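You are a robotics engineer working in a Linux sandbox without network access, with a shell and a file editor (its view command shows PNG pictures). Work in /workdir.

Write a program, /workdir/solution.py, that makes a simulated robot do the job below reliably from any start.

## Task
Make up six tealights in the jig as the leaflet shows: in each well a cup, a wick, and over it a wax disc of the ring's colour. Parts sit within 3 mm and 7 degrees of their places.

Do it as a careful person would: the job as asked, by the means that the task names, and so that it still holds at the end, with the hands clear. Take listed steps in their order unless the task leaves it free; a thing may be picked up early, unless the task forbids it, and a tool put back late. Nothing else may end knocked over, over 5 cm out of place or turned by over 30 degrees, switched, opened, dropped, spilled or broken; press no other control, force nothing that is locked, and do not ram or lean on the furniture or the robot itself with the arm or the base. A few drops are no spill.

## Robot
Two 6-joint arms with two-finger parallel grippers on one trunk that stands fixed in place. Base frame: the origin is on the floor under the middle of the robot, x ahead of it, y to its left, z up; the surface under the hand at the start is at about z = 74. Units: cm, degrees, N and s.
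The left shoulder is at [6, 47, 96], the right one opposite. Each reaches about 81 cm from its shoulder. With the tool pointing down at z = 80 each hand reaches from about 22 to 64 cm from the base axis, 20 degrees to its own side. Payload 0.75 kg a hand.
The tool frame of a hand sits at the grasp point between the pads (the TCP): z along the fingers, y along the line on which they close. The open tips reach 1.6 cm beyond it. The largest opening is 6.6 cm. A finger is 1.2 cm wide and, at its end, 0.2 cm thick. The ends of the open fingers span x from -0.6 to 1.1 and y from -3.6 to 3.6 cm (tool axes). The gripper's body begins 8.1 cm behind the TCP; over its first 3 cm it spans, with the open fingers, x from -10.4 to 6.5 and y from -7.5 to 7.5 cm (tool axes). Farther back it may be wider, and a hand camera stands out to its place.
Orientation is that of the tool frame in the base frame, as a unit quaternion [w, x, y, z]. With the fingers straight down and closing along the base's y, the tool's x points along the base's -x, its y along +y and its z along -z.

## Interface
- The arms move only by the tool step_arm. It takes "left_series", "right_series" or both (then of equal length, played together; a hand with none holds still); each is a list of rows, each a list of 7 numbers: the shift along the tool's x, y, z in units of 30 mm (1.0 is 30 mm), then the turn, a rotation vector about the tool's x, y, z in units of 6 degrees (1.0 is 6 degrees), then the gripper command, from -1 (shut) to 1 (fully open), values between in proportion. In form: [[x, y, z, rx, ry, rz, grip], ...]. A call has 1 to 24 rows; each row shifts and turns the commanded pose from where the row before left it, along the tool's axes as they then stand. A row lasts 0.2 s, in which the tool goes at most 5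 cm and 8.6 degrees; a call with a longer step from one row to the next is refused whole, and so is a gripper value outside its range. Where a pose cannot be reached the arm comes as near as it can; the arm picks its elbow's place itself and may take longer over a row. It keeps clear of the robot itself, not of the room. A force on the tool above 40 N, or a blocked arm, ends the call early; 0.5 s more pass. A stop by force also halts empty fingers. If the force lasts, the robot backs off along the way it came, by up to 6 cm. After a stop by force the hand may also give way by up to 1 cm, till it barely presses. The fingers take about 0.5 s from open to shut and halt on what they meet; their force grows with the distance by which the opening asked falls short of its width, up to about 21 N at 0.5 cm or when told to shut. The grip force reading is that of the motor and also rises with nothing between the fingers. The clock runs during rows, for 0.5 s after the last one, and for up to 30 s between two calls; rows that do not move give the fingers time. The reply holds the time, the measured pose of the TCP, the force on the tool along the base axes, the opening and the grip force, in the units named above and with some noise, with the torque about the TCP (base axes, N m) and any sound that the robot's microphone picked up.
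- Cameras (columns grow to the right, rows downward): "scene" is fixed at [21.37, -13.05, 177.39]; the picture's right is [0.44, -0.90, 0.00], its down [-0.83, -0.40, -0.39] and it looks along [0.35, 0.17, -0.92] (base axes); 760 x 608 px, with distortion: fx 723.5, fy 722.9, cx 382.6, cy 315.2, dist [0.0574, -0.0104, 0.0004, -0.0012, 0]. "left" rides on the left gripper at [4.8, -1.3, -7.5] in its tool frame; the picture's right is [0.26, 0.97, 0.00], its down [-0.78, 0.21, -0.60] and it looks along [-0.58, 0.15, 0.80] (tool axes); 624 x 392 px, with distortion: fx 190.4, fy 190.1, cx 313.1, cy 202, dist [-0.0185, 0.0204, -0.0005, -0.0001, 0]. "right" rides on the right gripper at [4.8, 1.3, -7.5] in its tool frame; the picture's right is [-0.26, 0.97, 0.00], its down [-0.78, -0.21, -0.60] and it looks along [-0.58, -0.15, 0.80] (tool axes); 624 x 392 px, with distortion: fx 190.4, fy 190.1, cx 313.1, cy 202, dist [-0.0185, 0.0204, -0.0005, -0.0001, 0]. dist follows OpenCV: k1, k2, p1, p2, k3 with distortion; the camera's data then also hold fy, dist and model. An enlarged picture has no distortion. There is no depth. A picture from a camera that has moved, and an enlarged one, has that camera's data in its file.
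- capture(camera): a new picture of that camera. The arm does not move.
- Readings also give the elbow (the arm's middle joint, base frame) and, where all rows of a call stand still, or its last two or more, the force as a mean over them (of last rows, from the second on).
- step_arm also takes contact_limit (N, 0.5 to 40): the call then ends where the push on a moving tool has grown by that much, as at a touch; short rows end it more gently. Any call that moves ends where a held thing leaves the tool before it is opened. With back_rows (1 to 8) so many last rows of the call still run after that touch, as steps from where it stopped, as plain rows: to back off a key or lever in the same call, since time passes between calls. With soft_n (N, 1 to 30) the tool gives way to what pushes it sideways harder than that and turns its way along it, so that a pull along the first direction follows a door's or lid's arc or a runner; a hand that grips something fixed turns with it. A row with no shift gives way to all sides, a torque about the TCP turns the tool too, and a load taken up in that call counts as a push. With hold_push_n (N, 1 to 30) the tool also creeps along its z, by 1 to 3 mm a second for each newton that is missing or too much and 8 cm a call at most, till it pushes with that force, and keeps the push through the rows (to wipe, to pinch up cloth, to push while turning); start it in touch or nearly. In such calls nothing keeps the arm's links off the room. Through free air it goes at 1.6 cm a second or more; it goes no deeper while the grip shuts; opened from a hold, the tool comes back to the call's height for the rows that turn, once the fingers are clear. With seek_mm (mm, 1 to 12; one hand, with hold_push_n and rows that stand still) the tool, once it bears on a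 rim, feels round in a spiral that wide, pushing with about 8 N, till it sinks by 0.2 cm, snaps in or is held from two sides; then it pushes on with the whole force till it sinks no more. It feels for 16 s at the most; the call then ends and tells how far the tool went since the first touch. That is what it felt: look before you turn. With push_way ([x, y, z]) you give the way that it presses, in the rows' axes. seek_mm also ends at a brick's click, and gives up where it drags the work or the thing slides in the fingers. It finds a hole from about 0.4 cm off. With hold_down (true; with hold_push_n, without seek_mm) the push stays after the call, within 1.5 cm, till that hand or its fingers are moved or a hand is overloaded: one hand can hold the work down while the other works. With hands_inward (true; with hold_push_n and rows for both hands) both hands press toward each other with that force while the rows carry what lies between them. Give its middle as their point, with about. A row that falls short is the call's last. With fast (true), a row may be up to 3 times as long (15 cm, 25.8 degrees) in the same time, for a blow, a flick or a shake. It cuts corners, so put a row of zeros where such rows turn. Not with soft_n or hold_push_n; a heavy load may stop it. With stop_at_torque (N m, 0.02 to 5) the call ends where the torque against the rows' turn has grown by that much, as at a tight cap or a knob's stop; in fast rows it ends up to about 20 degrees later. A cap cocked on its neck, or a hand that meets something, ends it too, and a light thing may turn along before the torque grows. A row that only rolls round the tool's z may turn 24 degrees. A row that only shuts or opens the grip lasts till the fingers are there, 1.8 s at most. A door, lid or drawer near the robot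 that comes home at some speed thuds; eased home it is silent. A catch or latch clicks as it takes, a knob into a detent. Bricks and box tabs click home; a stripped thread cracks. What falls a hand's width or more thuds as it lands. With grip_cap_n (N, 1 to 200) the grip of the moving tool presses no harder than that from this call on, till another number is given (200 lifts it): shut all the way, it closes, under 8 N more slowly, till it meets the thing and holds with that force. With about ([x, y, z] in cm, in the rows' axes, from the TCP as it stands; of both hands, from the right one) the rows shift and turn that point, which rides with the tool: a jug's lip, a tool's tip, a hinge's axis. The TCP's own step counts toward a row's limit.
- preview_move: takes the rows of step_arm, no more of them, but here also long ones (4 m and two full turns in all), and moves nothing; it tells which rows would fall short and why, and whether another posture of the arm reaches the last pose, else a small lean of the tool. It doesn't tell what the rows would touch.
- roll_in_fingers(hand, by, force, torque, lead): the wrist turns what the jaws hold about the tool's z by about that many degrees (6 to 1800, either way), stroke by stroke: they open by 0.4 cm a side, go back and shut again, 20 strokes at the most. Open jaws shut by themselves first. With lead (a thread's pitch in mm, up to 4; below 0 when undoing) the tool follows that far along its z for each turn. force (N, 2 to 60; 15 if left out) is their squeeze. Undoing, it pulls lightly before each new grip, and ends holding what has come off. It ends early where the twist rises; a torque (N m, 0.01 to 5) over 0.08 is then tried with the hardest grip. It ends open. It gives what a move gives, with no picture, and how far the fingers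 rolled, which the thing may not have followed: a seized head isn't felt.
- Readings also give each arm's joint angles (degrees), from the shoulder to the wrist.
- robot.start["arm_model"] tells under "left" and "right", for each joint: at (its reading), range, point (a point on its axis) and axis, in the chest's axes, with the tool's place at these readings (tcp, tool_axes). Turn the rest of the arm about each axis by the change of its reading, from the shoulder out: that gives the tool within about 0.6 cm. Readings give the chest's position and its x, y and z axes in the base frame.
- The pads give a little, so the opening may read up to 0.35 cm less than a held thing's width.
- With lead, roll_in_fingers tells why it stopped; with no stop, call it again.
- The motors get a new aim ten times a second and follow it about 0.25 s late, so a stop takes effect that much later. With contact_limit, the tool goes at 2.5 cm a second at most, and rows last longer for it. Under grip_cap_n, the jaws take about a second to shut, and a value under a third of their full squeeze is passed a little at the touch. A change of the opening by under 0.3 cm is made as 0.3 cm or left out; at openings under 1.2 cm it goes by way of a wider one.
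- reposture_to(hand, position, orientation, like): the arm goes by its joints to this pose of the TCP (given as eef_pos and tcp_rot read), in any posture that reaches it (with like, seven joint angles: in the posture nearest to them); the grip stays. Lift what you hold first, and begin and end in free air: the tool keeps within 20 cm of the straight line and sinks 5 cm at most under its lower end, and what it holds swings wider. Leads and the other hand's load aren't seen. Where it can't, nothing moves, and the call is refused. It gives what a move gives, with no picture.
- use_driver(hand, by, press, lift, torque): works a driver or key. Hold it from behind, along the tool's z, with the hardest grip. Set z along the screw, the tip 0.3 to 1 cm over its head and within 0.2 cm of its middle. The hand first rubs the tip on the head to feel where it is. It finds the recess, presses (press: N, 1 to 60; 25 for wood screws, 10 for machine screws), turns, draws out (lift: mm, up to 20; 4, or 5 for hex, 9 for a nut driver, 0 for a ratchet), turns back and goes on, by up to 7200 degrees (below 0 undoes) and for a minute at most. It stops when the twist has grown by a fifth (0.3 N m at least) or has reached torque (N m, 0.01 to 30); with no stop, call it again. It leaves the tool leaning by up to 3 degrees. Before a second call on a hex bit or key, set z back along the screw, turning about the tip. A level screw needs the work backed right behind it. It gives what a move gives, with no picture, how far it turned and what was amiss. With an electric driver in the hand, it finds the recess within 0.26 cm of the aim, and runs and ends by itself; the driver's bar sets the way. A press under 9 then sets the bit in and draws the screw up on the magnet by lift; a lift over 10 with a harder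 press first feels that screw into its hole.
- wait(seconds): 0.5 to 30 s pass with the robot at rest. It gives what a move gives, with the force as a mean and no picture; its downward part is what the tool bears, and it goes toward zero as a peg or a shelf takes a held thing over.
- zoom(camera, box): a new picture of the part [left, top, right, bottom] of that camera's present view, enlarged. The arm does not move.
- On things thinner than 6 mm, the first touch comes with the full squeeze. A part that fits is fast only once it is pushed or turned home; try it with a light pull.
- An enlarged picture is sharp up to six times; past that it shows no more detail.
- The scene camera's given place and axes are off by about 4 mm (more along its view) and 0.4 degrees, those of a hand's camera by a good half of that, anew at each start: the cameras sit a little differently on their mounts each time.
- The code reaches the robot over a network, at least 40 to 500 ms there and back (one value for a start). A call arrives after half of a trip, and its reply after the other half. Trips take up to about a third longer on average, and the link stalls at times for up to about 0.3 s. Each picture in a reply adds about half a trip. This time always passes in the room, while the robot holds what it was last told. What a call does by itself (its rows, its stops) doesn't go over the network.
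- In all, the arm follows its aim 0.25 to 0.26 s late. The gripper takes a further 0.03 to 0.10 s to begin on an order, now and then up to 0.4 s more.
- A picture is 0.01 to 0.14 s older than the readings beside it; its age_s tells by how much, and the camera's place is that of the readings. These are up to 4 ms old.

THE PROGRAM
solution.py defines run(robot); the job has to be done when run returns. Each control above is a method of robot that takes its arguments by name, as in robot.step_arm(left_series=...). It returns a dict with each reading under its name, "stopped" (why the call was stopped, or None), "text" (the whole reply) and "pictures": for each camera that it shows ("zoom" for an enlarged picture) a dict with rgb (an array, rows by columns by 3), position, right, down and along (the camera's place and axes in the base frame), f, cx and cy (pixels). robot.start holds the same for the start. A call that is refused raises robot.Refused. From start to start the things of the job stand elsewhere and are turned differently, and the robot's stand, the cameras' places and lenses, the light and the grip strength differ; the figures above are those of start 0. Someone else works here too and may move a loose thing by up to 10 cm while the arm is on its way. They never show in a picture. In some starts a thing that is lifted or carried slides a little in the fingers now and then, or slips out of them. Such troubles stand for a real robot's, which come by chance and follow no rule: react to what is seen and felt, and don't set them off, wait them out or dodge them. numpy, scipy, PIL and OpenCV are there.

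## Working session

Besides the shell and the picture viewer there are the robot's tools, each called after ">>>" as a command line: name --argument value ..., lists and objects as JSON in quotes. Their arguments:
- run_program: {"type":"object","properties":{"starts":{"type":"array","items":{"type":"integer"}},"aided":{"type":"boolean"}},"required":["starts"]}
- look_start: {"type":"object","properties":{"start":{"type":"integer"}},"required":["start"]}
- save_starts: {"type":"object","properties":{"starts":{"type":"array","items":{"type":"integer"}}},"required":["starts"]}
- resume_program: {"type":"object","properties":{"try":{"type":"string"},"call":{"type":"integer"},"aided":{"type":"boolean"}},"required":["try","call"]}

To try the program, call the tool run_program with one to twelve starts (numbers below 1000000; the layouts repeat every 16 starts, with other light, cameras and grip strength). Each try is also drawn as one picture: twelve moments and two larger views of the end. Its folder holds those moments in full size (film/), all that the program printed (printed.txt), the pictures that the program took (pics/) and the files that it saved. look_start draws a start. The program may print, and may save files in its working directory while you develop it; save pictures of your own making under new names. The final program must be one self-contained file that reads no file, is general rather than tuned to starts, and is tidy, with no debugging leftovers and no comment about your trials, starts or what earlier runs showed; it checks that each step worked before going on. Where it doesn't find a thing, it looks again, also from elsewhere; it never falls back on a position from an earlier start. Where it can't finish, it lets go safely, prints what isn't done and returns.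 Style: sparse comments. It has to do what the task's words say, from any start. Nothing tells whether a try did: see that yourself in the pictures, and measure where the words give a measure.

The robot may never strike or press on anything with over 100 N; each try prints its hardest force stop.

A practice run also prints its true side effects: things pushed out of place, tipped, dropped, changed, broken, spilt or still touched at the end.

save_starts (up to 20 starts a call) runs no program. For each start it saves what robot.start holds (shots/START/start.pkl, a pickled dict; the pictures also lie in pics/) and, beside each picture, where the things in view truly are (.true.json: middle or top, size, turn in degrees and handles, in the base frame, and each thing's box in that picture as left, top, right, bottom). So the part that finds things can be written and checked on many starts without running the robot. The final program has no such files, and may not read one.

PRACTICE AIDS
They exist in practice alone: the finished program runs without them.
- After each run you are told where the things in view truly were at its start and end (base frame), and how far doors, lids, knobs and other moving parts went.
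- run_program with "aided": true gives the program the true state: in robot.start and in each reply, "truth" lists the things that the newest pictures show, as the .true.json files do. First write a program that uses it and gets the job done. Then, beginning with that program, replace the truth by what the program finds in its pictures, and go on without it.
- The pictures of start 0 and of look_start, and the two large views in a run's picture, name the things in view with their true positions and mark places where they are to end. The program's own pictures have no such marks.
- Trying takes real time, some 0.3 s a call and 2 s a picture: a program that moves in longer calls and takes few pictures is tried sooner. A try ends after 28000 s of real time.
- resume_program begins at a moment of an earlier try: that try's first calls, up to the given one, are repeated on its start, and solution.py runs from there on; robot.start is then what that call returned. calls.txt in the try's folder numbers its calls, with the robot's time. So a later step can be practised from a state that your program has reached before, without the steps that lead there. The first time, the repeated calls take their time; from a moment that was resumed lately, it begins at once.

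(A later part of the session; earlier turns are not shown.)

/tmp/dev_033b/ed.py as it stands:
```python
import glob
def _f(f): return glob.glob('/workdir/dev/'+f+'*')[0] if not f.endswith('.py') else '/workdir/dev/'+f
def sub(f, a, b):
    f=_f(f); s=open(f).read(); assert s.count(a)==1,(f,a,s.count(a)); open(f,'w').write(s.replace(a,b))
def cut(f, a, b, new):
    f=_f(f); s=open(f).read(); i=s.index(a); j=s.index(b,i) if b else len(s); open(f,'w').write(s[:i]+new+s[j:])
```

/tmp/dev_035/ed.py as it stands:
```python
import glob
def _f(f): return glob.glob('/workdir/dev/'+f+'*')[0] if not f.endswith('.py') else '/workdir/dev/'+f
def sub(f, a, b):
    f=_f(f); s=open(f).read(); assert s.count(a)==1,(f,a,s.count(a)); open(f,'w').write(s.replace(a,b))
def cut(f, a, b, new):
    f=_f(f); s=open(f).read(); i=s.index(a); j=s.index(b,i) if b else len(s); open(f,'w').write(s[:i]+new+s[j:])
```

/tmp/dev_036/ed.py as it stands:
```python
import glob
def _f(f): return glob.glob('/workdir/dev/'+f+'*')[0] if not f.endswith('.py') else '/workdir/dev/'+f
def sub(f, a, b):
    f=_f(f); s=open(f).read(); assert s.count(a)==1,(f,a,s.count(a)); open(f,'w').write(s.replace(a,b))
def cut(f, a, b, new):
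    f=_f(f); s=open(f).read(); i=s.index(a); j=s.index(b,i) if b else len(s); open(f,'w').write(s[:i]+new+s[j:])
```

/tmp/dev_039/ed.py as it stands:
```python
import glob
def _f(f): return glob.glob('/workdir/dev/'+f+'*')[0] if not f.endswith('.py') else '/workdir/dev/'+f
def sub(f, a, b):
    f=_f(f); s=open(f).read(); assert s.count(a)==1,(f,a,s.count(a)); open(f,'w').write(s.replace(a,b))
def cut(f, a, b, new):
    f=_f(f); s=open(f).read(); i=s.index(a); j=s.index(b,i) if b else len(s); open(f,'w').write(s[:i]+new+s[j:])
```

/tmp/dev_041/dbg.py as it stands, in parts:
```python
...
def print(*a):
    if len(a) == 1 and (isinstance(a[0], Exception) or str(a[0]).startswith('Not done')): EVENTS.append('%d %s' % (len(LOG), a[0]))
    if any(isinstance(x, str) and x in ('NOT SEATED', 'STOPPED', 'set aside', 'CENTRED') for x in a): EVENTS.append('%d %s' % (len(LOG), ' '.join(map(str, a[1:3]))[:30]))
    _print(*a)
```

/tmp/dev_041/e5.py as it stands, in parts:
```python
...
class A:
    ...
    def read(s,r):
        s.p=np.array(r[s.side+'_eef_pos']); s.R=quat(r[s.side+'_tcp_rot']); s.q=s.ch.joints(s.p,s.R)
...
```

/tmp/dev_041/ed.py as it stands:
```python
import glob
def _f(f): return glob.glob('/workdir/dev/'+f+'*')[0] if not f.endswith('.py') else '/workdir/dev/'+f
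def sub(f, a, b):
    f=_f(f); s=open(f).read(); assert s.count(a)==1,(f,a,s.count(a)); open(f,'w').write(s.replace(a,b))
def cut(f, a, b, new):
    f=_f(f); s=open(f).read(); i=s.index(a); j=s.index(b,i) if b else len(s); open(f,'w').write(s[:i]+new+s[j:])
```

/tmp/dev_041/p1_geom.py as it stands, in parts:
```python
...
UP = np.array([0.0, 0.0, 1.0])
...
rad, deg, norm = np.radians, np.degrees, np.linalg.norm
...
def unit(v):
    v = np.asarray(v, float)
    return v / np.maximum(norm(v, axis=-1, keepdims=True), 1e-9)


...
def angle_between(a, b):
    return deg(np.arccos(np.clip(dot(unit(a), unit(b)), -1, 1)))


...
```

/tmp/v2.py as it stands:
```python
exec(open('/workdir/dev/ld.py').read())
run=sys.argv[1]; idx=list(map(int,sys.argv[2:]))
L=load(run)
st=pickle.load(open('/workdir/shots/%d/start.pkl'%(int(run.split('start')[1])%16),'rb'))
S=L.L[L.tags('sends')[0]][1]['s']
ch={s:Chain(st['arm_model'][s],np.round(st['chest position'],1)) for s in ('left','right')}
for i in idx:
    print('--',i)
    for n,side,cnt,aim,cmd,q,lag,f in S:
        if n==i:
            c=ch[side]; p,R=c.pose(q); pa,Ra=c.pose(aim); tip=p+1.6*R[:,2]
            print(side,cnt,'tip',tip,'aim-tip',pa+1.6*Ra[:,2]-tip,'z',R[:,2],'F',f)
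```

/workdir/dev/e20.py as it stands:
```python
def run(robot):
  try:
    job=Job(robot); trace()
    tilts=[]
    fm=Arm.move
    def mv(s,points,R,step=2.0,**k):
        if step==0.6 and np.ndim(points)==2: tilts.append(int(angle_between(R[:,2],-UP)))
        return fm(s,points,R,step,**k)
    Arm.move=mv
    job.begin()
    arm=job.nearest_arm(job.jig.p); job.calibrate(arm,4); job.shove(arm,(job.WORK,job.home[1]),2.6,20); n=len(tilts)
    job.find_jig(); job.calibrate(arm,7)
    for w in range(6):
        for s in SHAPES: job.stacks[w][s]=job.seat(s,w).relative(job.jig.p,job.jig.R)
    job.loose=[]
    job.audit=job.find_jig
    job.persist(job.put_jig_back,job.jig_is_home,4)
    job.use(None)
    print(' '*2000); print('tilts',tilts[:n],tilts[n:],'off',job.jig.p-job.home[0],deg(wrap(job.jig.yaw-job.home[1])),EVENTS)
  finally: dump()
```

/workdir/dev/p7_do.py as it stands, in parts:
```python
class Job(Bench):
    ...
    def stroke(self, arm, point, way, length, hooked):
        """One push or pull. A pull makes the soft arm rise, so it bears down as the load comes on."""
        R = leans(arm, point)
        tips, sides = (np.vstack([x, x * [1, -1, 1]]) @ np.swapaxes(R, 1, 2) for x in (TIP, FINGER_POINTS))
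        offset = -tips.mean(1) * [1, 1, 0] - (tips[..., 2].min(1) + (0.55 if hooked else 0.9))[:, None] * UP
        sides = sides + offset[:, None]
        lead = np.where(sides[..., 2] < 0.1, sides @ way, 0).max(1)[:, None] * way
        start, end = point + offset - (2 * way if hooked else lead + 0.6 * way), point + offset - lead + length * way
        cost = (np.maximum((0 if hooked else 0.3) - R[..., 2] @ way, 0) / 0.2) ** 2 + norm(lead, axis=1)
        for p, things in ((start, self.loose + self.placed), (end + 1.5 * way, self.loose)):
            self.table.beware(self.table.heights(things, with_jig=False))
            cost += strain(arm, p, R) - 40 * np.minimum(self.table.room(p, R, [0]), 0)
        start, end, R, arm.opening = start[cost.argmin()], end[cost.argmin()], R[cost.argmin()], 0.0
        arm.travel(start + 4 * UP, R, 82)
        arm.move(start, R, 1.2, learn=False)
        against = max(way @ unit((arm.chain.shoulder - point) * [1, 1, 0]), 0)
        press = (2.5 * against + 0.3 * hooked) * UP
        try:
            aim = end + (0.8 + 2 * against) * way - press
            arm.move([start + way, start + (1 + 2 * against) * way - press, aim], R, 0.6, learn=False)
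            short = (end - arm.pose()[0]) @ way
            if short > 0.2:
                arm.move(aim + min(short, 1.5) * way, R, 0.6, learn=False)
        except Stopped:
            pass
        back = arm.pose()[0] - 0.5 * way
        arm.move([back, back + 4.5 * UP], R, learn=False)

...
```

```bash
cd /workdir && for r in 69 45 58 8; do echo == $r; grep "stroke\|STOPPED" runs/042_start$r/printed.txt | sed 's/   */ /g' | cut -c1-100; done; python3 /tmp/v2.py 042_start69 29 40 41 42; python3 /tmp/v2.py 042_start45 43; python3 /tmp/v2.py 042_start58 42 43 44; python3 /tmp/v2.py 042_start8 44
```

```text
== 69
 27 107 stroke [37.72 3.92 76.2 ] [-0.96 0.29] 6.00 True from [46.52 0.7 76.2 ] 5.60
 28 127 stroke [32.49 1.98 76.19] [-0.99 -0.13] 5.25 True from [40.58 6.37 76.19] 7.49
 29 140 STOPPED stopped in row 19 (left hand): the force on the tool passed its limit at 40 N (the r
 29 142 stroke [37.89 12.61 76.16] [-0.3 -0.96] 6.00 False from [35.95 5.69 76.16] 0.82
 30 161 stroke [34.6 5.31 76.15] [-0.72 -0.69] 3.75 True from [35.97 3.4 76.15] -1.22
 40 222 STOPPED stopped in row 15 (left hand): the force on the tool passed its limit at 40 N (the r
 40 225 stroke [27.29 7.53 76.2 ] [ 0.34 -0.94] 4.50 False from [33.6 0.8 76.2] 1.58
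 41 239 STOPPED stopped in row 15 (left hand): the force on the tool passed its limit at 40 N (the r
 41 241 stroke [25.55 6. 76.2 ] [ 0.36 -0.93] 3.00 False from [34.09 -0.43 76.2 ] 3.26
 42 259 stroke [25.07 -8.14 76.18] [0.91 0.43] 6.00 False from [34.51 -1.4 76.18] 7.15
 43 280 stroke [25.53 -6.76 76.18] [0.9 0.44] 6.00 False from [35.04 -1.21 76.18] 8.18
 44 298 stroke [28.06 0.72 76.16] [ 1. -0.09] 5.25 False from [38.62 0.3 76.16] 12.84
 45 315 stroke [32.38 -0.37 76.18] [0.84 0.54] 3.75 False from [42.95 -0.42 76.18] 14.88
tilts [5, 11, 11, 5] [17, 23, 36, 23, 23, 17] off [-0.65 -0.36 0. ] 4.656269197443359 ['29 STOPPED s
== 45
 28 108 stroke [42.31 0.75 76.2 ] [-0.99 -0.14] 6.00 True from [51.51 2.53 76.2 ] -14.74
 29 127 stroke [36.49 0.64 76.19] [-1. -0.09] 6.00 True from [45.76 1.99 76.19] -17.41
 30 145 stroke [31. -0.24 76.19] [-0.9 -0.44] 6.00 True from [40.1 1.66 76.19] -18.66
 40 211 stroke [27.16 -5.86 76.2 ] [0.53 0.85] 6.00 False from [34.74 -0.61 76.2 ] -13.71
 41 229 stroke [26.38 2.64 76.18] [ 0.98 -0.18] 6.00 False from [37.98 2.62 76.18] -28.51
 42 245 stroke [31.1 0.2 76.21] [ 1. -0.03] 4.50 False from [42.56 1.96 76.21] -19.70
 43 257 STOPPED stopped in row 17 (left hand): the force on the tool passed its limit at 40 N (the r
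 43 259 stroke [35.82 0.96 76.2 ] [0.99 0.12] 4.50 False from [46.36 1.66 76.2 ] -11.33
 44 276 stroke [37.37 0.34 76.15] [0.99 0.15] 3.75 False from [47.88 1.38 76.15] -9.48
tilts [17, 11, 23] [11, 29, 17, 17, 17] off [-0.23 -1.25 0. ] 8.603937475118759 ['43 STOPPED stopped
== 58
 27 111 stroke [49.27 -4.11 76.2 ] [-0.94 0.33] 6.00 True from [57.92 -7.72 76.2 ] 3.00
 28 130 stroke [44.07 -2.87 76.23] [-0.95 0.3 ] 6.00 True from [52.83 -6.19 76.23] 4.95
 29 150 stroke [38.08 -1.54 76.19] [-0.96 0.27] 6.00 True from [46.95 -4.56 76.19] 6.88
 30 170 stroke [33.59 -6.93 76.2 ] [-0.97 0.23] 6.00 True from [41.54 -3.11 76.2 ] 8.96
 31 188 stroke [41.29 -5.63 76.19] [-0.92 0.39] 4.50 True from [36.57 -3.03 76.19] -0.76
 42 264 STOPPED stopped in row 15 (right hand): the force on the tool passed its limit at 40 N (the 
 42 266 stroke [26.21 -8.11 76.2 ] [0.35 0.94] 4.50 False from [32.6 -1.46 76.2 ] -2.29
 43 279 STOPPED stopped in row 14 (right hand): the force on the tool passed its limit at 41 N (the 
 43 282 stroke [26.46 -6.75 76.25] [0.37 0.93] 3.75 False from [33.05 -0.29 76.25] -3.99
 44 294 STOPPED stopped in row 14 (right hand): the force on the tool passed its limit at 40 N (the 
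 44 297 stroke [26.74 -5.46 76.23] [0.4 0.92] 3.00 False from [33.5 0.81 76.23] -5.62
 45 313 stroke [26.95 -4.28 76.21] [0.43 0.9 ] 2.25 False from [33.9 1.78 76.21] -7.30
 46 333 stroke [25.29 9.68 76.23] [ 0.86 -0.51] 6.00 False from [34.34 3.4 76.23] -12.66
 47 352 stroke [28.63 6.8 76.23] [ 0.85 -0.53] 6.00 False from [37.83 1.61 76.23] -14.29
 48 370 stroke [32.85 3.67 76.2 ] [ 0.82 -0.57] 6.00 False from [42.24 -0.54 76.2 ] -16.45
 49 388 stroke [38.27 1.34 76.18] [ 0.82 -0.57] 5.25 False from [47.65 -2.9 76.18] -16.57
 50 407 stroke [41.94 -2.92 76.19] [ 0.81 -0.58] 6.00 False from [52.09 -4.66 76.19] -17.45
 51 424 stroke [46.16 -9.28 76.19] [ 0.85 -0.53] 3.75 False from [57.4 -6.4 76.19] -14.04
tilts [17, 11, 11, 5, 5] [17, 17, 17, 24, 35, 5, 17, 17, 17, 17] off [2.37 0.82 0. ] -8.939657011869
== 8
 27 96 stroke [39.84 6.34 76.2 ] [-1. -0.06] 6.00 True from [48.96 4.54 76.2 ] -41.62
 30 123 stroke [34.05 5.65 76.2 ] [-0.99 -0.17] 6.00 True from [43.32 4.87 76.2 ] -35.29
 31 140 stroke [42.7 9.54 76.21] [-0.48 -0.88] 6.00 False from [37.59 4.47 76.21] -28.74
 41 205 stroke [29.27 -4.86 76.2 ] [0.81 0.59] 6.00 False from [34.95 -0.45 76.2 ] -35.71
 42 222 stroke [27.61 5.97 76.22] [ 0.93 -0.36] 5.25 False from [39.01 3.88 76.22] -38.83
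 43 240 stroke [34.27 -0.09 76.17] [0.77 0.64] 6.00 False from [43.13 2.5 76.17] -32.15
 44 251 STOPPED stopped in row 14 (left hand): the force on the tool passed its limit at 40 N (the r
 44 253 stroke [38.4 11.94 76.22] [ 0.7 -0.71] 2.25 False from [46.53 5.64 76.22] -45.47
tilts [5, 5, 11] [5, 17, 17, 11] off [-1.58 0.31 0. ] -3.8619411618028363 ['44 STOPPED stopped in ro
-- 29
left 9 tip [38.35 13.8  79.32] aim-tip [-0.04  0.24 -0.04] z [-0.09 -0.17 -0.98] F [-0.7, 0.3, 2.5]
left 8 tip [38.34 14.18 75.3 ] aim-tip [-0.05 -0.11 -0.03] z [-0.09 -0.17 -0.98] F [0.7, -0.6, 3.3]
left 23 tip [38.38 10.96 75.35] aim-tip [0. 0. 0.] z [-0.08 -0.14 -0.99] F [-2.6, 2.5, -0.4]
left 8 tip [38.88 11.11 80.89] aim-tip [-0.36  0.25 -1.03] z [-0.08 -0.19 -0.98] F [1.3, -0.1, -6.4]
left 9 tip [33.85  3.44 84.45] aim-tip [-0.04  0.01 -0.  ] z [ 0.11 -0.16 -0.98] F [0.8, -0.6, -4.3]
-- 40
left 14 tip [26.93  9.03 79.23] aim-tip [-0.02  0.08 -0.03] z [-0.2  -0.22 -0.95] F [-0.6, 1.3, 2.7]
left 8 tip [26.92  9.15 75.32] aim-tip [-0.05  0.01 -0.12] z [-0.2  -0.22 -0.95] F [1.9, -2.5, 3.1]
left 20 tip [27.83  7.14 75.14] aim-tip [0. 0. 0.] z [-0.22 -0.19 -0.96] F [4.3, -5.5, -1.1]
left 8 tip [27.83  6.89 80.75] aim-tip [-0.12  0.61 -1.1 ] z [-0.19 -0.24 -0.95] F [1.1, 0.0, -5.1]
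left 9 tip [33.88 -0.27 84.32] aim-tip [-0.03 -0.07  0.05] z [ 0.1  -0.16 -0.98] F [-6.6, 12.0, -0.1]
-- 41
left 10 tip [25.04  7.22 79.42] aim-tip [ 0.07  0.31 -0.18] z [-0.28 -0.28 -0.92] F [-1.0, 1.1, 3.1]
left 8 tip [25.06  7.52 75.28] aim-tip [ 0.02  0.04 -0.04] z [-0.28 -0.28 -0.92] F [-5.1, 5.9, 2.8]
left 17 tip [25.86  5.46 74.94] aim-tip [0. 0. 0.] z [-0.3  -0.26 -0.92] F [4.4, -5.5, -0.6]
left 8 tip [25.96  5.43 80.44] aim-tip [-0.23  0.41 -0.99] z [-0.27 -0.3  -0.92] F [0.1, 0.9, -6.1]
left 10 tip [33.86 -0.66 84.24] aim-tip [0.18 0.09 0.12] z [ 0.11 -0.17 -0.98] F [-6.8, 12.6, -0.3]
-- 42
left 12 tip [22.86 -8.85 79.19] aim-tip [0.1  0.06 0.02] z [-0.44 -0.37 -0.82] F [-6.1, 10.1, 1.6]
left 8 tip [23.08 -8.87 75.38] aim-tip [-0.13  0.12 -0.18] z [-0.44 -0.37 -0.82] F [-6.6, 11.7, 3.6]
left 23 tip [29.65 -5.94 75.51] aim-tip [ 0.19  0.35 -0.53] z [-0.45 -0.38 -0.81] F [-10.6, 10.8, 5.8]
left 8 tip [29.08 -6.38 80.24] aim-tip [ 0.14  0.21 -0.23] z [-0.44 -0.37 -0.81] F [1.9, -0.9, -4.6]
left 12 tip [37.31  1.98 84.49] aim-tip [ 0.08  0.12 -0.12] z [ 0.12 -0.15 -0.98] F [8.5, -12.2, -2.1]
-- 43
left 9 tip [34.86  0.86 79.14] aim-tip [ 0.04 -0.02  0.11] z [ 0.32 -0.03 -0.95] F [-3.9, 9.0, 2.4]
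left 8 tip [34.96  0.87 75.18] aim-tip [-0.06 -0.02  0.06] z [ 0.32 -0.03 -0.95] F [1.1, -1.8, 3.9]
left 20 tip [36.88  0.25 75.14] aim-tip [0. 0. 0.] z [ 0.3  -0.05 -0.95] F [0.9, -2.9, 0.8]
left 8 tip [36.67 -0.24 81.1 ] aim-tip [-0.24  0.43 -1.41] z [ 0.34 -0.05 -0.94] F [0.4, 0.8, -6.5]
left 10 tip [46.69  4.79 84.35] aim-tip [ 0.1  -0.09 -0.05] z [ 0.29 -0.26 -0.92] F [9.0, -10.4, -2.3]
-- 42
right 22 tip [25.83 -9.26 79.58] aim-tip [-0.01 -0.01 -0.02] z [-0.19  0.26 -0.95] F [-0.8, -0.7, 3.1]
right 8 tip [25.92 -9.24 75.53] aim-tip [-0.   -0.02  0.07] z [-0.19  0.26 -0.95] F [-6.0, -6.8, 2.9]
right 20 tip [26.64 -7.44 75.26] aim-tip [0. 0. 0.] z [-0.21  0.22 -0.95] F [4.4, 5.9, -2.1]
right 8 tip [26.48 -7.58 80.75] aim-tip [-0.04 -0.31 -1.03] z [-0.17  0.28 -0.94] F [-0.3, -0.4, -6.2]
right 9 tip [32.49 -0.02 84.55] aim-tip [0.04 0.03 0.11] z [ 0.09  0.2  -0.97] F [-6.1, -11.9, 0.4]
-- 43
right 9 tip [26.1  -7.68 79.69] aim-tip [-0.08 -0.2  -0.08] z [-0.19  0.26 -0.95] F [-1.0, 0.0, 3.4]
right 8 tip [26.2  -7.82 75.65] aim-tip [-0.08 -0.05  0.01] z [-0.19  0.26 -0.95] F [-4.8, -4.7, 3.0]
right 18 tip [26.99 -6.04 75.45] aim-tip [0. 0. 0.] z [-0.21  0.22 -0.95] F [2.9, 3.5, -0.7]
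right 8 tip [26.67 -6.03 80.86] aim-tip [ 0.11 -0.47 -0.95] z [-0.18  0.27 -0.95] F [-0.2, -1.2, -6.8]
right 9 tip [32.81  0.48 84.58] aim-tip [0.06 0.18 0.13] z [ 0.1   0.2  -0.97] F [-6.0, -12.1, -0.1]
-- 44
right 9 tip [26.27 -6.32 79.62] aim-tip [-0.03 -0.24 -0.02] z [-0.19  0.26 -0.95] F [-0.2, 1.0, 2.8]
right 8 tip [26.42 -6.48 75.58] aim-tip [-0.08 -0.07  0.06] z [-0.19  0.26 -0.95] F [-4.7, -6.4, 3.3]
right 17 tip [27.02 -4.88 75.45] aim-tip [0. 0. 0.] z [-0.22  0.22 -0.95] F [4.4, 5.1, -0.4]
right 8 tip [26.86 -4.99 80.97] aim-tip [-0.06 -0.34 -1.06] z [-0.18  0.28 -0.94] F [0.0, -0.8, -7.2]
right 9 tip [33.12  1.08 84.58] aim-tip [0.07 0.19 0.11] z [ 0.09  0.2  -0.97] F [-6.0, -11.6, 0.0]
-- 44
left 9 tip [37.38 13.18 79.76] aim-tip [-0.11  0.12  0.02] z [ 0.11 -0.2  -0.97] F [-2.5, 0.9, 3.3]
left 8 tip [37.17 13.37 75.59] aim-tip [ 0.21 -0.01  0.19] z [ 0.11 -0.19 -0.98] F [-1.0, 1.4, 3.9]
left 15 tip [38.55 11.94 75.52] aim-tip [0. 0. 0.] z [ 0.1  -0.16 -0.98] F [4.1, -4.3, -0.2]
left 8 tip [38.61 12.11 81.13] aim-tip [-0.45  0.12 -1.09] z [ 0.13 -0.21 -0.97] F [0.7, -1.0, -7.4]
left 9 tip [45.39  7.05 85.13] aim-tip [ 0.06  0.02 -0.05] z [ 0.19 -0.27 -0.95] F [-8.9, 8.6, 0.0]
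```

```bash
cd /workdir && cat > /tmp/e.py <<'E'
exec(open('/workdir/dev/ed.py').read())
sub('p7_do', """        sides = sides + offset[:, None]
        lead = np.where(sides[..., 2] < 0.1, sides @ way, 0).max(1)[:, None] * way
""", """        tips, sides = tips + offset[:, None], sides + offset[:, None]
        lead = np.where(sides[..., 2] < 0.1, sides @ way, 0).max(1)[:, None] * way
""")
sub('p7_do', """        cost = (np.maximum((0 if hooked else 0.3) - R[..., 2] @ way, 0) / 0.2) ** 2 + norm(lead, axis=1)
""", """        wedging = 0 if hooked else lead @ way - (tips @ way).max(1)  # a finger's flank would press the jig down
        cost = (np.maximum((0 if hooked else 0.5) - R[..., 2] @ way, 0) / 0.2) ** 2 + 8 * wedging
""")
sub('e20.py', "tilts.append(int(angle_between(R[:,2],-UP)))", "tilts.append((int(angle_between(R[:,2],-UP)),int(deg(np.arcsin(R[:,2]@unit((points[2]-points[0])*[1,1,0]))))))")
sub('e20.py', "print(' '*2000); print(", "print(' '*600); print(")
E
python3 /tmp/e.py && awk 'length>120 {print FILENAME": "FNR}' dev/p?_*.py; ./build.sh e20
```

```text
(no output)
```

>>> run_program --starts '[69,45,58,8,57,44]'

```text
start 69: the program ran to its end; ended at 280 s after 111 calls; force stops 0; side effects: none; picture: runs/043_start69/film.png
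truly, at the start (base frame, cm): tealight jig middle [46.5, 0.7, 75.1], turned 5.0 degrees; tealight cup middle [61.7, 40.4, 75.2], turned 11.0 degrees; wick middle [67.5, 41.2, 74.4], turned 9.0 degrees; cream wax disc middle [67.9, -16.7, 75.2], turned 48.0 degrees; tealight cup middle [62.2, 32.0, 75.6], turned 170.0 degrees; wick middle [47.9, 23.5, 76.6], turned -34.0 degrees; red wax disc middle [41.5, -10.6, 75.2], turned -84.0 degrees; tealight cup middle [68.3, 30.2, 75.6], turned 168.0 degrees; wick middle [46.3, 34.2, 76.6], turned 87.0 degrees; green wax disc middle [57.9, -32.3, 75.5], turned 33.0 degrees; tealight cup middle [48.1, 16.9, 75.6], turned 76.0 degrees; wick middle [68.7, -23.9, 75.7], turned -12.0 degrees; red wax disc middle [52.0, -21.2, 75.5], turned 38.0 degrees; tealight cup middle [61.6, 16.3, 75.5], turned 4.0 degrees; wick middle [46.9, -26.1, 76.6], turned 13.0 degrees; green wax disc middle [60.5, -13.0, 75.5], turned -5.0 degrees
truly, at the end (base frame, cm): tealight jig middle [46.1, 0.0, 75.1], turned 11.0 degrees; tealight cup middle [61.7, 40.4, 75.2], turned 11.0 degrees; wick middle [67.5, 41.2, 74.4], turned 9.0 degrees; cream wax disc middle [67.9, -16.7, 75.2], turned 48.0 degrees; tealight cup middle [62.2, 32.0, 75.6], turned 170.0 degrees; wick middle [47.9, 23.5, 76.6], turned -34.0 degrees; red wax disc middle [41.5, -10.6, 75.2], turned -84.0 degrees; tealight cup middle [68.3, 30.2, 75.6], turned 168.0 degrees; wick middle [46.3, 34.2, 76.6], turned 87.0 degrees; green wax disc middle [57.9, -32.3, 75.5], turned 33.0 degrees; tealight cup middle [48.1, 16.9, 75.6], turned 76.0 degrees; wick middle [68.7, -23.9, 75.7], turned -12.0 degrees; red wax disc middle [52.0, -21.2, 75.5], turned 38.0 degrees; tealight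 cup middle [61.6, 16.3, 75.5], turned 4.0 degrees; wick middle [46.9, -26.1, 76.6], turned 13.0 degrees; green wax disc middle [60.5, -13.0, 75.5], turned -5.0 degrees
  21    13 survey [46.52  0.7  76.2 ] 5.60 [5, 6, 6] [6, 6, 6]
  24    70 cal left 1 [-49.  38. -58.  -0.  52.   1.] rms mm 0.00 deg 0.00
  25    73 cal left 2 [-57.  46. -83.  40.  28. -41.] rms mm 0.05 deg 0.02
  26    78 cal left 3 [-40.  46. -82. -39.  29.  38.] rms mm 0.06 deg 0.02
  27    84 cal left 4 [-63.  38. -67.  42.  49.  49.] rms mm 0.08 deg 0.03
  27   105 stroke [37.72  3.92 76.2 ] [-0.96  0.29] 6.00 True from [46.52  0.7  76.2 ] 5.60
  28   125 stroke [33.05 -0.42 76.21] [-0.96  0.29] 5.25 True from [41.2   2.96 76.21] 5.86
  29   144 stroke [35.92  5.75 76.19] [-0.76 -0.66] 5.25 True from [37.2   3.77 76.19] -4.04
  33   157 cal left 1 [-59.  46. -72.   1.  53.  -1.] rms mm 0.00 deg 0.00
  34   160 cal left 2 [-41.  24. -40. -33.  88.  21.] rms mm 0.04 deg 0.01
  35   166 cal left 3 [-75.  27. -43.  30.  84. -68.] rms mm 0.06 deg 0.02
  36   174 cal left 4 [-49.  55. -99. -52.  24.  53.] rms mm 0.08 deg 0.03
  37   181 cal left 5 [-66.  33. -47.  13.  78.  79.] rms mm 0.10 deg 0.04
  38   190 cal left 6 [-67.  55. -94.  33.  29. -81.] rms mm 0.11 deg 0.04
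  39   199 cal left 7 [-40.  38. -66. -40.  66.  81.] rms mm 0.12 deg 0.05
  39   213 stroke [25.62  7.12 76.2 ] [ 0.32 -0.95] 4.50 False from [33.85  0.31 76.2 ] 0.61
  40   233 stroke [25.01 -7.32 76.21] [0.87 0.5 ] 6.00 False from [34.43 -2.52 76.21] 11.84
  41   252 stroke [27.8  -2.53 76.22] [0.97 0.25] 5.25 False from [38.02 -1.34 76.22] 14.34
  42   269 stroke [32.81 -3.15 76.22] [0.86 0.51] 3.75 False from [42.78 -0.97 76.22] 12.33
                                                                                                                                                                                                                                                                                                                                                                                                                                                                                                                                                                                                                        
tilts [(5, 0), (11, 0), (5, 2)] [(29, 14), (23, -23), (23, -13), (29, 27)] off [-0.39 -0.74  0.  ] 5.714232206882021 []

start 45: the program ran to its end; ended at 361 s after 154 calls; force stops 1, the hardest at 40 N; side effects: none; picture: runs/043_start45/film.png
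truly, at the start (base frame, cm): tealight jig middle [51.4, 2.4, 75.1], turned 165.0 degrees; tealight cup middle [47.2, 34.9, 75.6], turned 88.0 degrees; wick middle [66.0, 34.3, 76.6], turned 142.0 degrees; cream wax disc middle [45.6, -21.7, 75.5], turned 169.0 degrees; tealight cup middle [47.0, 27.9, 75.6], turned 88.0 degrees; wick middle [55.0, 33.4, 76.6], turned 84.0 degrees; red wax disc middle [52.8, -12.3, 75.5], turned 18.0 degrees; tealight cup middle [48.2, 22.0, 75.6], turned -163.0 degrees; wick middle [65.3, 37.9, 76.6], turned -40.0 degrees; green wax disc middle [60.8, -22.6, 75.5], turned -109.0 degrees; tealight cup middle [56.6, 39.1, 75.5], turned 28.0 degrees; wick middle [67.0, -15.2, 76.6], turned 143.0 degrees; red wax disc middle [49.4, -33.6, 75.5], turned -79.0 degrees; tealight cup middle [66.7, 20.7, 75.6], turned 122.0 degrees; wick middle [55.1, -25.2, 76.6], turned -61.0 degrees; green wax disc middle [66.5, -27.1, 75.5], turned -53.0 degrees
truly, at the end (base frame, cm): tealight jig middle [50.0, 2.3, 75.1], turned 174.0 degrees; tealight cup middle [47.2, 34.9, 75.6], turned 88.0 degrees; wick middle [66.0, 34.3, 76.6], turned 142.0 degrees; cream wax disc middle [45.6, -21.7, 75.5], turned 169.0 degrees; tealight cup middle [47.0, 27.9, 75.6], turned 88.0 degrees; wick middle [55.0, 33.4, 76.6], turned 84.0 degrees; red wax disc middle [52.8, -12.3, 75.5], turned 18.0 degrees; tealight cup middle [48.2, 22.0, 75.6], turned -163.0 degrees; wick middle [65.3, 37.9, 76.6], turned -40.0 degrees; green wax disc middle [60.8, -22.6, 75.5], turned -109.0 degrees; tealight cup middle [56.6, 39.1, 75.5], turned 28.0 degrees; wick middle [67.0, -15.2, 76.6], turned 143.0 degrees; red wax disc middle [49.4, -33.6, 75.5], turned -79.0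 degrees; tealight cup middle [66.7, 20.7, 75.6], turned 122.0 degrees; wick middle [55.1, -25.2, 76.6], turned -61.0 degrees; green wax disc middle [66.5, -27.1, 75.5], turned -53.0 degrees
 0.76 76.2 ] [-0.99 -0.13] 6.00 True from [51.51  2.54 76.2 ] -14.74
  31   130 stroke [51.07  3.69 76.2 ] [-0.99 -0.14] 6.00 True from [58.6 -0.9 76.2] -14.68
  32   146 stroke [49.75  3.71 76.22] [-0.99 -0.17] 6.00 True from [57.44 -0.6  76.22] -12.57
  33   165 stroke [48.08  3.68 76.2 ] [-0.98 -0.22] 6.00 True from [55.96 -0.3  76.2 ] -10.06
  34   182 stroke [42.52  4.18 76.22] [-0.92  0.38] 6.00 True from [50.96  0.09 76.22] -0.12
  35   200 stroke [36.97 -0.21 76.21] [-1.    0.01] 6.00 True from [45.59  3.05 76.21] -0.31
  36   218 stroke [31.02 -0.84 76.18] [-0.95 -0.3 ] 6.00 True from [39.8   2.45 76.18] -5.17
  40   230 cal left 1 [-60.  46. -72.   2.  53.   2.] rms mm 0.00 deg 0.00
  41   234 cal left 2 [-42.  22. -37. -32.  89.  25.] rms mm 0.03 deg 0.01
  43   246 cal left 3 [-50.  55. -99. -51.  25.  58.] rms mm 0.06 deg 0.02
  44   252 cal left 4 [-66.  32. -46.  14.  79.  82.] rms mm 0.06 deg 0.02
  45   261 cal left 5 [-68.  54. -94.  35.  29. -77.] rms mm 0.10 deg 0.03
  46   269 cal left 6 [-41.  37. -66. -38.  66.  85.] rms mm 0.11 deg 0.03
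  47   277 cal left 7 [-41.  38. -66. -38.  66. -51.] rms mm 0.15 deg 0.04
  47   297 stroke [26.76 -5.55 76.2 ] [0.43 0.9 ] 6.00 False from [33.75  0.47 76.2 ] -7.71
  48   312 STOPPED stopped in row 20 (left hand): the force on the tool passed its limit at 40 N (the readings are from after the stop); the commanded pose is now the measured one
  48   314 stroke [26.26  5.34 76.19] [ 0.92 -0.39] 6.00 False from [36.73  3.9  76.19] -22.95
  49   335 stroke [27.95  0.71 76.23] [ 1. -0.] 6.00 False from [39.36  2.78 76.23] -18.16
  50   352 stroke [33.89  2.34 76.21] [0.98 0.19] 6.00 False from [44.18  2.49 76.21] -6.89
                                                                                                                                                                                                                                                                                                                                                                                                                                                                                                                                                                                                                        
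tilts [(17, -2), (23, -6), (17, -3), (17, -2), (11, -3), (11, -2), (23, 23)] [(11, -8), (53, 3), (23, -7), (23, 23)] off [-1.34 -0.07  0.  ] 9.265954073827915 ['48 STOPPED stopped in row 20 (lef']

start 58: the program ran to its end; ended at 408 s after 162 calls; force stops 0; side effects: none; picture: runs/043_start58/film.png
truly, at the start (base frame, cm): tealight jig middle [57.7, -7.4, 75.1], turned -176.0 degrees; tealight cup middle [66.5, 16.2, 75.6], turned 20.0 degrees; wick middle [68.4, 32.2, 75.7], turned 2.0 degrees; cream wax disc middle [55.8, -37.0, 75.5], turned 174.0 degrees; tealight cup middle [61.0, 35.7, 75.4], turned -12.0 degrees; wick middle [59.5, 23.7, 76.6], turned -178.0 degrees; red wax disc middle [58.6, -26.7, 75.5], turned -101.0 degrees; tealight cup middle [43.1, 11.8, 75.3], turned -43.0 degrees; wick middle [66.4, 27.9, 76.6], turned 63.0 degrees; green wax disc middle [66.2, -23.7, 75.5], turned 159.0 degrees; tealight cup middle [53.0, 30.0, 75.6], turned -99.0 degrees; wick middle [65.8, -18.1, 76.6], turned 144.0 degrees; red wax disc middle [49.0, -37.5, 75.5], turned 154.0 degrees; tealight cup middle [54.6, 17.6, 75.6], turned 126.0 degrees; wick middle [65.6, -33.2, 76.6], turned 73.0 degrees; green wax disc middle [49.2, -19.3, 75.5], turned -136.0 degrees
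truly, at the end (base frame, cm): tealight jig middle [59.4, -7.1, 75.1], turned 179.0 degrees; tealight cup middle [66.5, 16.2, 75.6], turned 20.0 degrees; wick middle [68.4, 32.2, 75.7], turned 2.0 degrees; cream wax disc middle [55.8, -37.0, 75.5], turned 174.0 degrees; tealight cup middle [61.0, 35.7, 75.4], turned -12.0 degrees; wick middle [59.5, 23.7, 76.6], turned -178.0 degrees; red wax disc middle [58.6, -26.7, 75.5], turned -101.0 degrees; tealight cup middle [43.1, 11.8, 75.3], turned -43.0 degrees; wick middle [66.4, 27.9, 76.6], turned 63.0 degrees; green wax disc middle [66.2, -23.7, 75.5], turned 159.0 degrees; tealight cup middle [53.0, 30.0, 75.6], turned -99.0 degrees; wick middle [65.8, -18.1, 76.6], turned 144.0 degrees; red wax disc middle [49.0, -37.5, 75.5], turned 154.0 degrees; tealight cup middle [54.6, 17.6, 75.6], turned 126.0 degrees; wick middle [65.6, -33.2, 76.6], turned 73.0 degrees; green wax disc middle [49.2, -19.3, 75.5], turned -136.0 degrees
 -4.11 76.2 ] [-0.94  0.33] 6.00 True from [57.92 -7.72 76.2 ] 3.00
  28   128 stroke [43.88 -2.98 76.24] [-0.96  0.29] 6.00 True from [52.69 -6.18 76.24] 5.68
  29   148 stroke [38.46 -2.71 76.21] [-0.99 -0.13] 6.00 True from [47.41 -4.86 76.21] 7.49
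  30   168 stroke [33.24 -2.89 76.23] [-0.86  0.51] 6.00 True from [42.17 -5.45 76.23] 14.48
  31   186 stroke [36.25 -5.   76.21] [-0.81  0.59] 4.50 True from [37.35 -2.92 76.21] 9.07
  35   198 cal right 1 [ 58.  47. -72.   2.  52.  -1.] rms mm 0.00 deg 0.00
  36   202 cal right 2 [ 41.  23. -36.  35.  88. -23.] rms mm 0.02 deg 0.01
  38   214 cal right 3 [  49.   56. -100.   54.   22.  -55.] rms mm 0.03 deg 0.02
  39   222 cal right 4 [ 65.  33. -47. -11.  77. -81.] rms mm 0.11 deg 0.02
  40   232 cal right 5 [ 67.  55. -94. -31.  27.  79.] rms mm 0.13 deg 0.03
  41   240 cal right 6 [ 40.  38. -67.  42.  64. -83.] rms mm 0.15 deg 0.04
  42   248 cal right 7 [ 40.  38. -67.  42.  64.  52.] rms mm 0.17 deg 0.06
  42   270 stroke [27.74  6.16 76.2 ] [ 0.38 -0.93] 6.00 False from [34.36 -0.25 76.2 ] 4.33
  43   289 stroke [25.4  -4.69 76.19] [0.96 0.29] 6.00 False from [35.96 -4.36 76.19] 16.97
  44   309 stroke [29.4   0.66 76.19] [ 0.99 -0.15] 6.00 False from [40.37 -3.11 76.19] 9.46
  45   327 stroke [34.69 -1.38 76.17] [ 0.95 -0.3 ] 6.00 False from [44.92 -4.01 76.17] 0.72
  46   346 stroke [40.45 -0.18 76.2 ] [ 0.93 -0.36] 5.25 False from [50.43 -4.84 76.2 ] -2.91
  47   363 stroke [44.84 -5.48 76.18] [ 0.88 -0.47] 3.75 False from [55.12 -5.94 76.18] -10.26
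  48   380 stroke [ 47.61 -10.76  76.13] [ 0.9  -0.43] 1.50 False from [58.44 -6.64 76.13] -7.59
  49   397 stroke [55.91  0.46 76.17] [ 0.24 -0.97] 1.50 False from [59.46 -6.72 76.17] -4.30
                                                                                                                                                                                                                                                                                                                                                                                                                                                                                                                                                                                                                        
tilts [(17, -1), (11, 0), (5, -2), (5, 5), (5, 2)] [(5, -4), (36, -14), (5, 2), (23, 23), (29, 25), (23, 23), (23, 23), (35, -4)] off [1.68 0.26 0.  ] -4.163692931248257 []

start 8: the program ran to its end; ended at 304 s after 131 calls; force stops 2, the hardest at 40 N; side effects: none; picture: runs/043_start8/film.png
truly, at the start (base frame, cm): tealight jig middle [48.5, 4.8, 75.1], turned 139.0 degrees; tealight cup middle [47.3, 36.0, 75.6], turned 90.0 degrees; wick middle [64.6, 33.1, 76.6], turned 88.0 degrees; cream wax disc middle [62.5, -19.4, 75.5], turned -161.0 degrees; tealight cup middle [47.3, 29.0, 75.6], turned 90.0 degrees; wick middle [53.2, 21.5, 76.6], turned -69.0 degrees; red wax disc middle [61.2, -30.9, 75.5], turned 145.0 degrees; tealight cup middle [47.3, 22.0, 75.6], turned 90.0 degrees; wick middle [53.1, 36.5, 76.6], turned -110.0 degrees; green wax disc middle [48.3, -23.8, 75.5], turned -166.0 degrees; tealight cup middle [66.7, 21.3, 75.6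], turned -143.0 degrees; wick middle [68.4, -29.6, 75.7], turned 122.0 degrees; red wax disc middle [55.3, -26.9, 75.5], turned -154.0 degrees; tealight cup middle [58.4, 41.6, 75.2], turned -70.0 degrees; wick middle [65.5, -24.5, 76.6], turned -55.0 degrees; green wax disc middle [53.0, -11.2, 75.2], turned -31.0 degrees
truly, at the end (base frame, cm): tealight jig middle [47.0, 5.5, 75.1], turned 146.0 degrees; tealight cup middle [47.3, 36.0, 75.6], turned 90.0 degrees; wick middle [64.6, 33.1, 76.6], turned 88.0 degrees; cream wax disc middle [62.5, -19.4, 75.5], turned -161.0 degrees; tealight cup middle [47.3, 29.0, 75.6], turned 90.0 degrees; wick middle [53.2, 21.5, 76.6], turned -69.0 degrees; red wax disc middle [61.2, -30.9, 75.5], turned 145.0 degrees; tealight cup middle [47.3, 22.0, 75.6], turned 90.0 degrees; wick middle [53.1, 36.5, 76.6], turned -110.0 degrees; green wax disc middle [48.3, -23.8, 75.5], turned -166.0 degrees; tealight cup middle [66.7, 21.3, 75.6], turned -143.0 degrees; wick middle [68.4, -29.6, 75.7], turned 122.0 degrees; red wax disc middle [55.3, -26.9, 75.5], turned -154.0 degrees; tealight cup middle [58.4, 41.6, 75.2], turned -70.0 degrees; wick middle [65.5, -24.5, 76.6], turned -55.0 degrees; green wax disc middle [53.0, -11.2, 75.2], turned -31.0 degrees
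] 6.00 True from [48.96  4.54 76.2 ] -41.62
  30   119 stroke [33.78  5.59 76.2 ] [-0.98 -0.17] 6.00 True from [43.05  4.86 76.2 ] -34.93
  31   137 stroke [42.21  9.47 76.21] [-0.47 -0.88] 5.25 False from [37.15  4.35 76.21] -28.15
  35   149 cal left 1 [-60.  47. -71.   2.  55.  -1.] rms mm 0.00 deg 0.01
  36   153 cal left 2 [-40.  24. -38. -39.  88.  28.] rms mm 0.03 deg 0.01
  37   158 cal left 3 [ -47.   57. -101.  -58.   23.  -29.] rms mm 0.04 deg 0.01
  38   163 cal left 4 [-73.  28. -43.  24.  85. -60.] rms mm 0.08 deg 0.03
  39   171 cal left 5 [-43.  50. -84. -42.  45.  89.] rms mm 0.11 deg 0.03
  40   176 cal left 6 [-67.  33. -47.  13.  79.  82.] rms mm 0.11 deg 0.06
  41   185 cal left 7 [-65.  56. -94.  28.  28. -73.] rms mm 0.14 deg 0.06
  41   203 stroke [28.81 -4.11 76.2 ] [0.81 0.59] 6.00 False from [34.53  0.25 76.2 ] -36.18
  42   216 STOPPED stopped in row 17 (left hand): the force on the tool passed its limit at 40 N (the readings are from after the stop); the commanded pose is now the measured one
  42   219 stroke [27.16  6.61 76.22] [ 0.93 -0.36] 6.00 False from [38.54  4.42 76.22] -39.33
  43   241 stroke [39.4  -4.6  76.21] [0.59 0.81] 6.00 False from [45.09 -0.21 76.21] -35.90
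  44   256 stroke [41.35 14.79 76.24] [ 0.99 -0.12] 3.75 False from [48.31  5.52 76.24] -24.71
  47   279 stroke [34.8  16.32 76.2 ] [ 0.91 -0.42] 4.50 False from [42.33  8.29 76.2 ] -24.72
  48   291 STOPPED stopped in row 16 (left hand): the force on the tool passed its limit at 40 N (the readings are from after the stop); the commanded pose is now the measured one
  48   293 stroke [37.74 13.04 76.22] [ 0.97 -0.25] 3.75 False from [45.6   6.39 76.22] -32.52
                                                                                                                                                                                                                                                                                                                                                                                                                                                                                                                                                                                                                        
tilts [(5, -1), (5, 5), (23, 23)] [(5, 3), (42, 2), (35, 25), (24, 23), (24, 22), (24, 23)] off [-1.52  0.67  0.  ] 7.372353161962639 ['42 STOPPED stopped in row 17 (lef', '48 STOPPED stopped in row 16 (lef']

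start 57: the program ran to its end; ended at 259 s after 113 calls; force stops 0; side effects: none; picture: runs/043_start57/film.png
truly, at the start (base frame, cm): tealight jig middle [49.8, -3.2, 75.1], turned -98.0 degrees; tealight cup middle [54.1, 30.7, 75.6], turned -68.0 degrees; wick middle [60.0, 11.7, 75.7], turned 143.0 degrees; cream wax disc middle [47.0, -20.0, 75.5], turned -69.0 degrees; tealight cup middle [65.6, 12.4, 75.3], turned -27.0 degrees; wick middle [65.0, 27.6, 76.6], turned -150.0 degrees; red wax disc middle [66.8, -34.6, 75.5], turned 99.0 degrees; tealight cup middle [43.5, 12.3, 75.4], turned 86.0 degrees; wick middle [58.3, 38.1, 74.4], turned -171.0 degrees; green wax disc middle [57.2, -33.3, 75.5], turned 128.0 degrees; tealight cup middle [57.9, 19.1, 75.6], turned 74.0 degrees; wick middle [66.3, -26.8, 76.6], turned -180.0 degrees; red wax disc middle [47.3, -35.0, 75.5], turned -90.0 degrees; tealight cup middle [63.0, 35.3, 75.6], turned 156.0 degrees; wick middle [59.5, -40.6, 75.8], turned 2.0 degrees; green wax disc middle [57.4, -24.0, 75.5], turned 72.0 degrees
truly, at the end (base frame, cm): tealight jig middle [48.9, -4.6, 75.1], turned -100.0 degrees; tealight cup middle [54.1, 30.7, 75.6], turned -68.0 degrees; wick middle [60.0, 11.7, 75.7], turned 143.0 degrees; cream wax disc middle [47.0, -20.0, 75.5], turned -69.0 degrees; tealight cup middle [65.6, 12.4, 75.3], turned -27.0 degrees; wick middle [65.0, 27.6, 76.6], turned -150.0 degrees; red wax disc middle [66.8, -34.6, 75.5], turned 99.0 degrees; tealight cup middle [43.5, 12.3, 75.4], turned 86.0 degrees; wick middle [58.3, 38.1, 74.4], turned -171.0 degrees; green wax disc middle [57.2, -33.3, 75.5], turned 128.0 degrees; tealight cup middle [57.9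, 19.1, 75.6], turned 74.0 degrees; wick middle [66.3, -26.8, 76.6], turned -180.0 degrees; red wax disc middle [47.3, -35.0, 75.5], turned -90.0 degrees; tealight cup middle [63.0, 35.3, 75.6], turned 156.0 degrees; wick middle [59.5, -40.6, 75.8], turned 2.0 degrees; green wax disc middle [57.4, -24.0, 75.5], turned 72.0 degrees
  21    11 survey [49.55 -3.04 76.2 ] 81.89 [6, 6, 6] [6, 6, 6]
  24    62 cal right 1 [ 45.  37. -56.  -0.  53.  -0.] rms mm 0.00 deg 0.00
  25    66 cal right 2 [ 36.  46. -82.  41.  27. -41.] rms mm 0.02 deg 0.01
  26    70 cal right 3 [ 53.  46. -82. -37.  26.  37.] rms mm 0.06 deg 0.03
  27    75 cal right 4 [ 30.  38. -66.  43.  48.  51.] rms mm 0.05 deg 0.03
  27    96 stroke [44.3  -2.29 76.2 ] [-0.99  0.14] 6.00 True from [49.55 -3.04 76.2 ] 81.89
  28   115 stroke [38.62 -1.82 76.22] [-0.99  0.14] 6.00 True from [43.87 -2.57 76.22] 81.89
  29   132 stroke [33.07 -0.37 76.23] [-0.85  0.53] 4.50 True from [38.03 -1.95 76.23] 80.81
  33   144 cal right 1 [ 58.  47. -72.   2.  51.  -1.] rms mm 0.00 deg 0.00
  34   148 cal right 2 [ 40.  22. -34.  36.  89.  22.] rms mm 0.02 deg 0.00
  35   152 cal right 3 [ 74.  26. -40. -27.  84.  63.] rms mm 0.05 deg 0.01
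  36   159 cal right 4 [ 49.  55. -99.  55.  22. -57.] rms mm 0.09 deg 0.03
  37   166 cal right 5 [ 61.  31. -41.  -4.  80. -87.] rms mm 0.09 deg 0.03
  38   175 cal right 6 [ 66.  55. -93. -29.  27.  76.] rms mm 0.11 deg 0.07
  39   183 cal right 7 [ 40.  38. -66.  42.  64. -83.] rms mm 0.10 deg 0.06
  39   200 stroke [28.06  3.43 76.2 ] [ 0.88 -0.47] 6.00 False from [34.49  0.2  76.2 ] 79.85
  40   217 stroke [32.64 -0.59 76.18] [ 0.97 -0.25] 5.25 False from [39.33 -2.28 76.18] 75.81
  41   234 stroke [36.61 -5.66 76.18] [1.   0.03] 4.50 False from [44.38 -3.67 76.18] 73.75
  42   250 stroke [39.95 -8.83 76.19] [1.   0.09] 1.50 False from [48.02 -4.37 76.19] 77.38
                                                                                                                                                                                                                                                                                                                                                                                                                                                                                                                                                                                                                        
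tilts [(11, -2), (5, 0), (5, 2)] [(5, -3), (23, 23), (23, 23), (23, 23)] off [-0.88 -1.37  0.  ] -2.0990784452669073 []

start 44: the program ran to its end; ended at 256 s after 114 calls; force stops 0; side effects: none; picture: runs/043_start44/film.png
truly, at the start (base frame, cm): tealight jig middle [48.7, 5.0, 75.1], turned 9.0 degrees; tealight cup middle [47.8, 35.7, 75.6], turned 82.0 degrees; wick middle [62.0, 20.8, 76.6], turned -32.0 degrees; cream wax disc middle [67.6, -13.9, 75.5], turned -17.0 degrees; tealight cup middle [46.9, 28.7, 75.6], turned 82.0 degrees; wick middle [53.6, 34.2, 76.6], turned 117.0 degrees; red wax disc middle [47.0, -11.2, 75.5], turned 177.0 degrees; tealight cup middle [40.9, 16.9, 75.2], turned 90.0 degrees; wick middle [54.9, 41.0, 74.4], turned 138.0 degrees; green wax disc middle [46.3, -32.0, 75.5], turned 77.0 degrees; tealight cup middle [68.8, 32.1, 75.3], turned 100.0 degrees; wick middle [65.8, -20.2, 76.6], turned 32.0 degrees; red wax disc middle [67.7, -32.1, 75.1], turned 125.0 degrees; tealight cup middle [45.7, 20.2, 75.6], turned 154.0 degrees; wick middle [62.1, -26.8, 76.6], turned 178.0 degrees; green wax disc middle [61.2, -15.3, 75.5], turned -64.0 degrees
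truly, at the end (base frame, cm): tealight jig middle [48.3, 4.0, 75.1], turned 18.0 degrees; tealight cup middle [47.8, 35.7, 75.6], turned 82.0 degrees; wick middle [62.0, 20.8, 76.6], turned -32.0 degrees; cream wax disc middle [67.6, -13.9, 75.5], turned -17.0 degrees; tealight cup middle [46.9, 28.7, 75.6], turned 82.0 degrees; wick middle [53.6, 34.2, 76.6], turned 117.0 degrees; red wax disc middle [47.0, -11.2, 75.5], turned 177.0 degrees; tealight cup middle [40.9, 16.9, 75.2], turned 90.0 degrees; wick middle [54.9, 41.0, 74.4], turned 138.0 degrees; green wax disc middle [46.3, -32.0, 75.5], turned 77.0 degrees; tealight cup middle [68.8, 32.1, 75.3], turned 100.0 degrees; wick middle [65.8, -20.2, 76.6], turned 32.0 degrees; red wax disc middle [67.7, -32.1, 75.1], turned 125.0 degrees; tealight cup middle [45.7, 20.2, 75.6], turned 154.0 degrees; wick middle [62.1, -26.8, 76.6], turned 178.0 degrees; green wax disc middle [61.2, -15.3, 75.5], turned -64.0 degrees
  21    11 survey [48.97  4.87 76.2 ] 8.59 [5, 6, 6] [6, 6, 6]
  24    60 cal left 1 [-45.  41. -63.   0.  50.  -0.] rms mm 0.00 deg 0.00
  25    64 cal left 2 [-33.  27. -39. -25.  75. -26.] rms mm 0.03 deg 0.02
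  26    70 cal left 3 [-56.  28. -41.  24.  73.  29.] rms mm 0.03 deg 0.03
  27    72 cal left 4 [-53.  48. -86.  42.  27.   3.] rms mm 0.05 deg 0.03
  27    90 stroke [40.01  7.63 76.2 ] [-0.97  0.24] 6.00 True from [48.97  4.87 76.2 ] 8.59
  28   108 stroke [35.64  1.48 76.19] [-0.85 -0.52] 6.00 True from [43.35  6.82 76.19] 9.06
  29   126 stroke [43.34  6.74 76.23] [-0.87 -0.49] 6.00 True from [38.94  3.63 76.23] 7.11
  33   137 cal left 1 [-59.  48. -74.  -0.  51.   1.] rms mm 0.00 deg 0.00
  34   144 cal left 2 [-41.  25. -41. -35.  87. -64.] rms mm 0.02 deg 0.01
  35   154 cal left 3 [-65.  28. -38.  10.  85.  85.] rms mm 0.02 deg 0.01
  36   161 cal left 4 [ -49.   57. -102.  -56.   22.   59.] rms mm 0.07 deg 0.01
  37   169 cal left 5 [ -69.   33.  -49.   17.   78. -102.] rms mm 0.10 deg 0.01
  38   173 cal left 6 [-67.  56. -95.  32.  28. -78.] rms mm 0.13 deg 0.03
  39   181 cal left 7 [-40.  40. -70. -41.  63.  85.] rms mm 0.14 deg 0.03
  39   193 stroke [26.69  6.68 76.2 ] [ 0.45 -0.89] 4.50 False from [33.81  0.83 76.2 ] 9.01
  40   214 stroke [25.65 -7.12 76.2 ] [0.79 0.61] 6.00 False from [34.8  -2.42 76.2 ] 19.52
  41   231 stroke [29.4  -4.71 76.24] [0.82 0.58] 6.00 False from [38.73 -0.37 76.24] 17.28
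  42   247 stroke [34.5  -2.43 76.22] [0.82 0.57] 5.25 False from [43.84  1.89 76.22] 17.09
                                                                                                                                                                                                                                                                                                                                                                                                                                                                                                                                                                                                                        
tilts [(0, 0), (5, 2), (5, 0)] [(36, 24), (23, -22), (5, 5), (29, 26)] off [-0.39 -0.99  0.  ] 9.021871884343094 []
```

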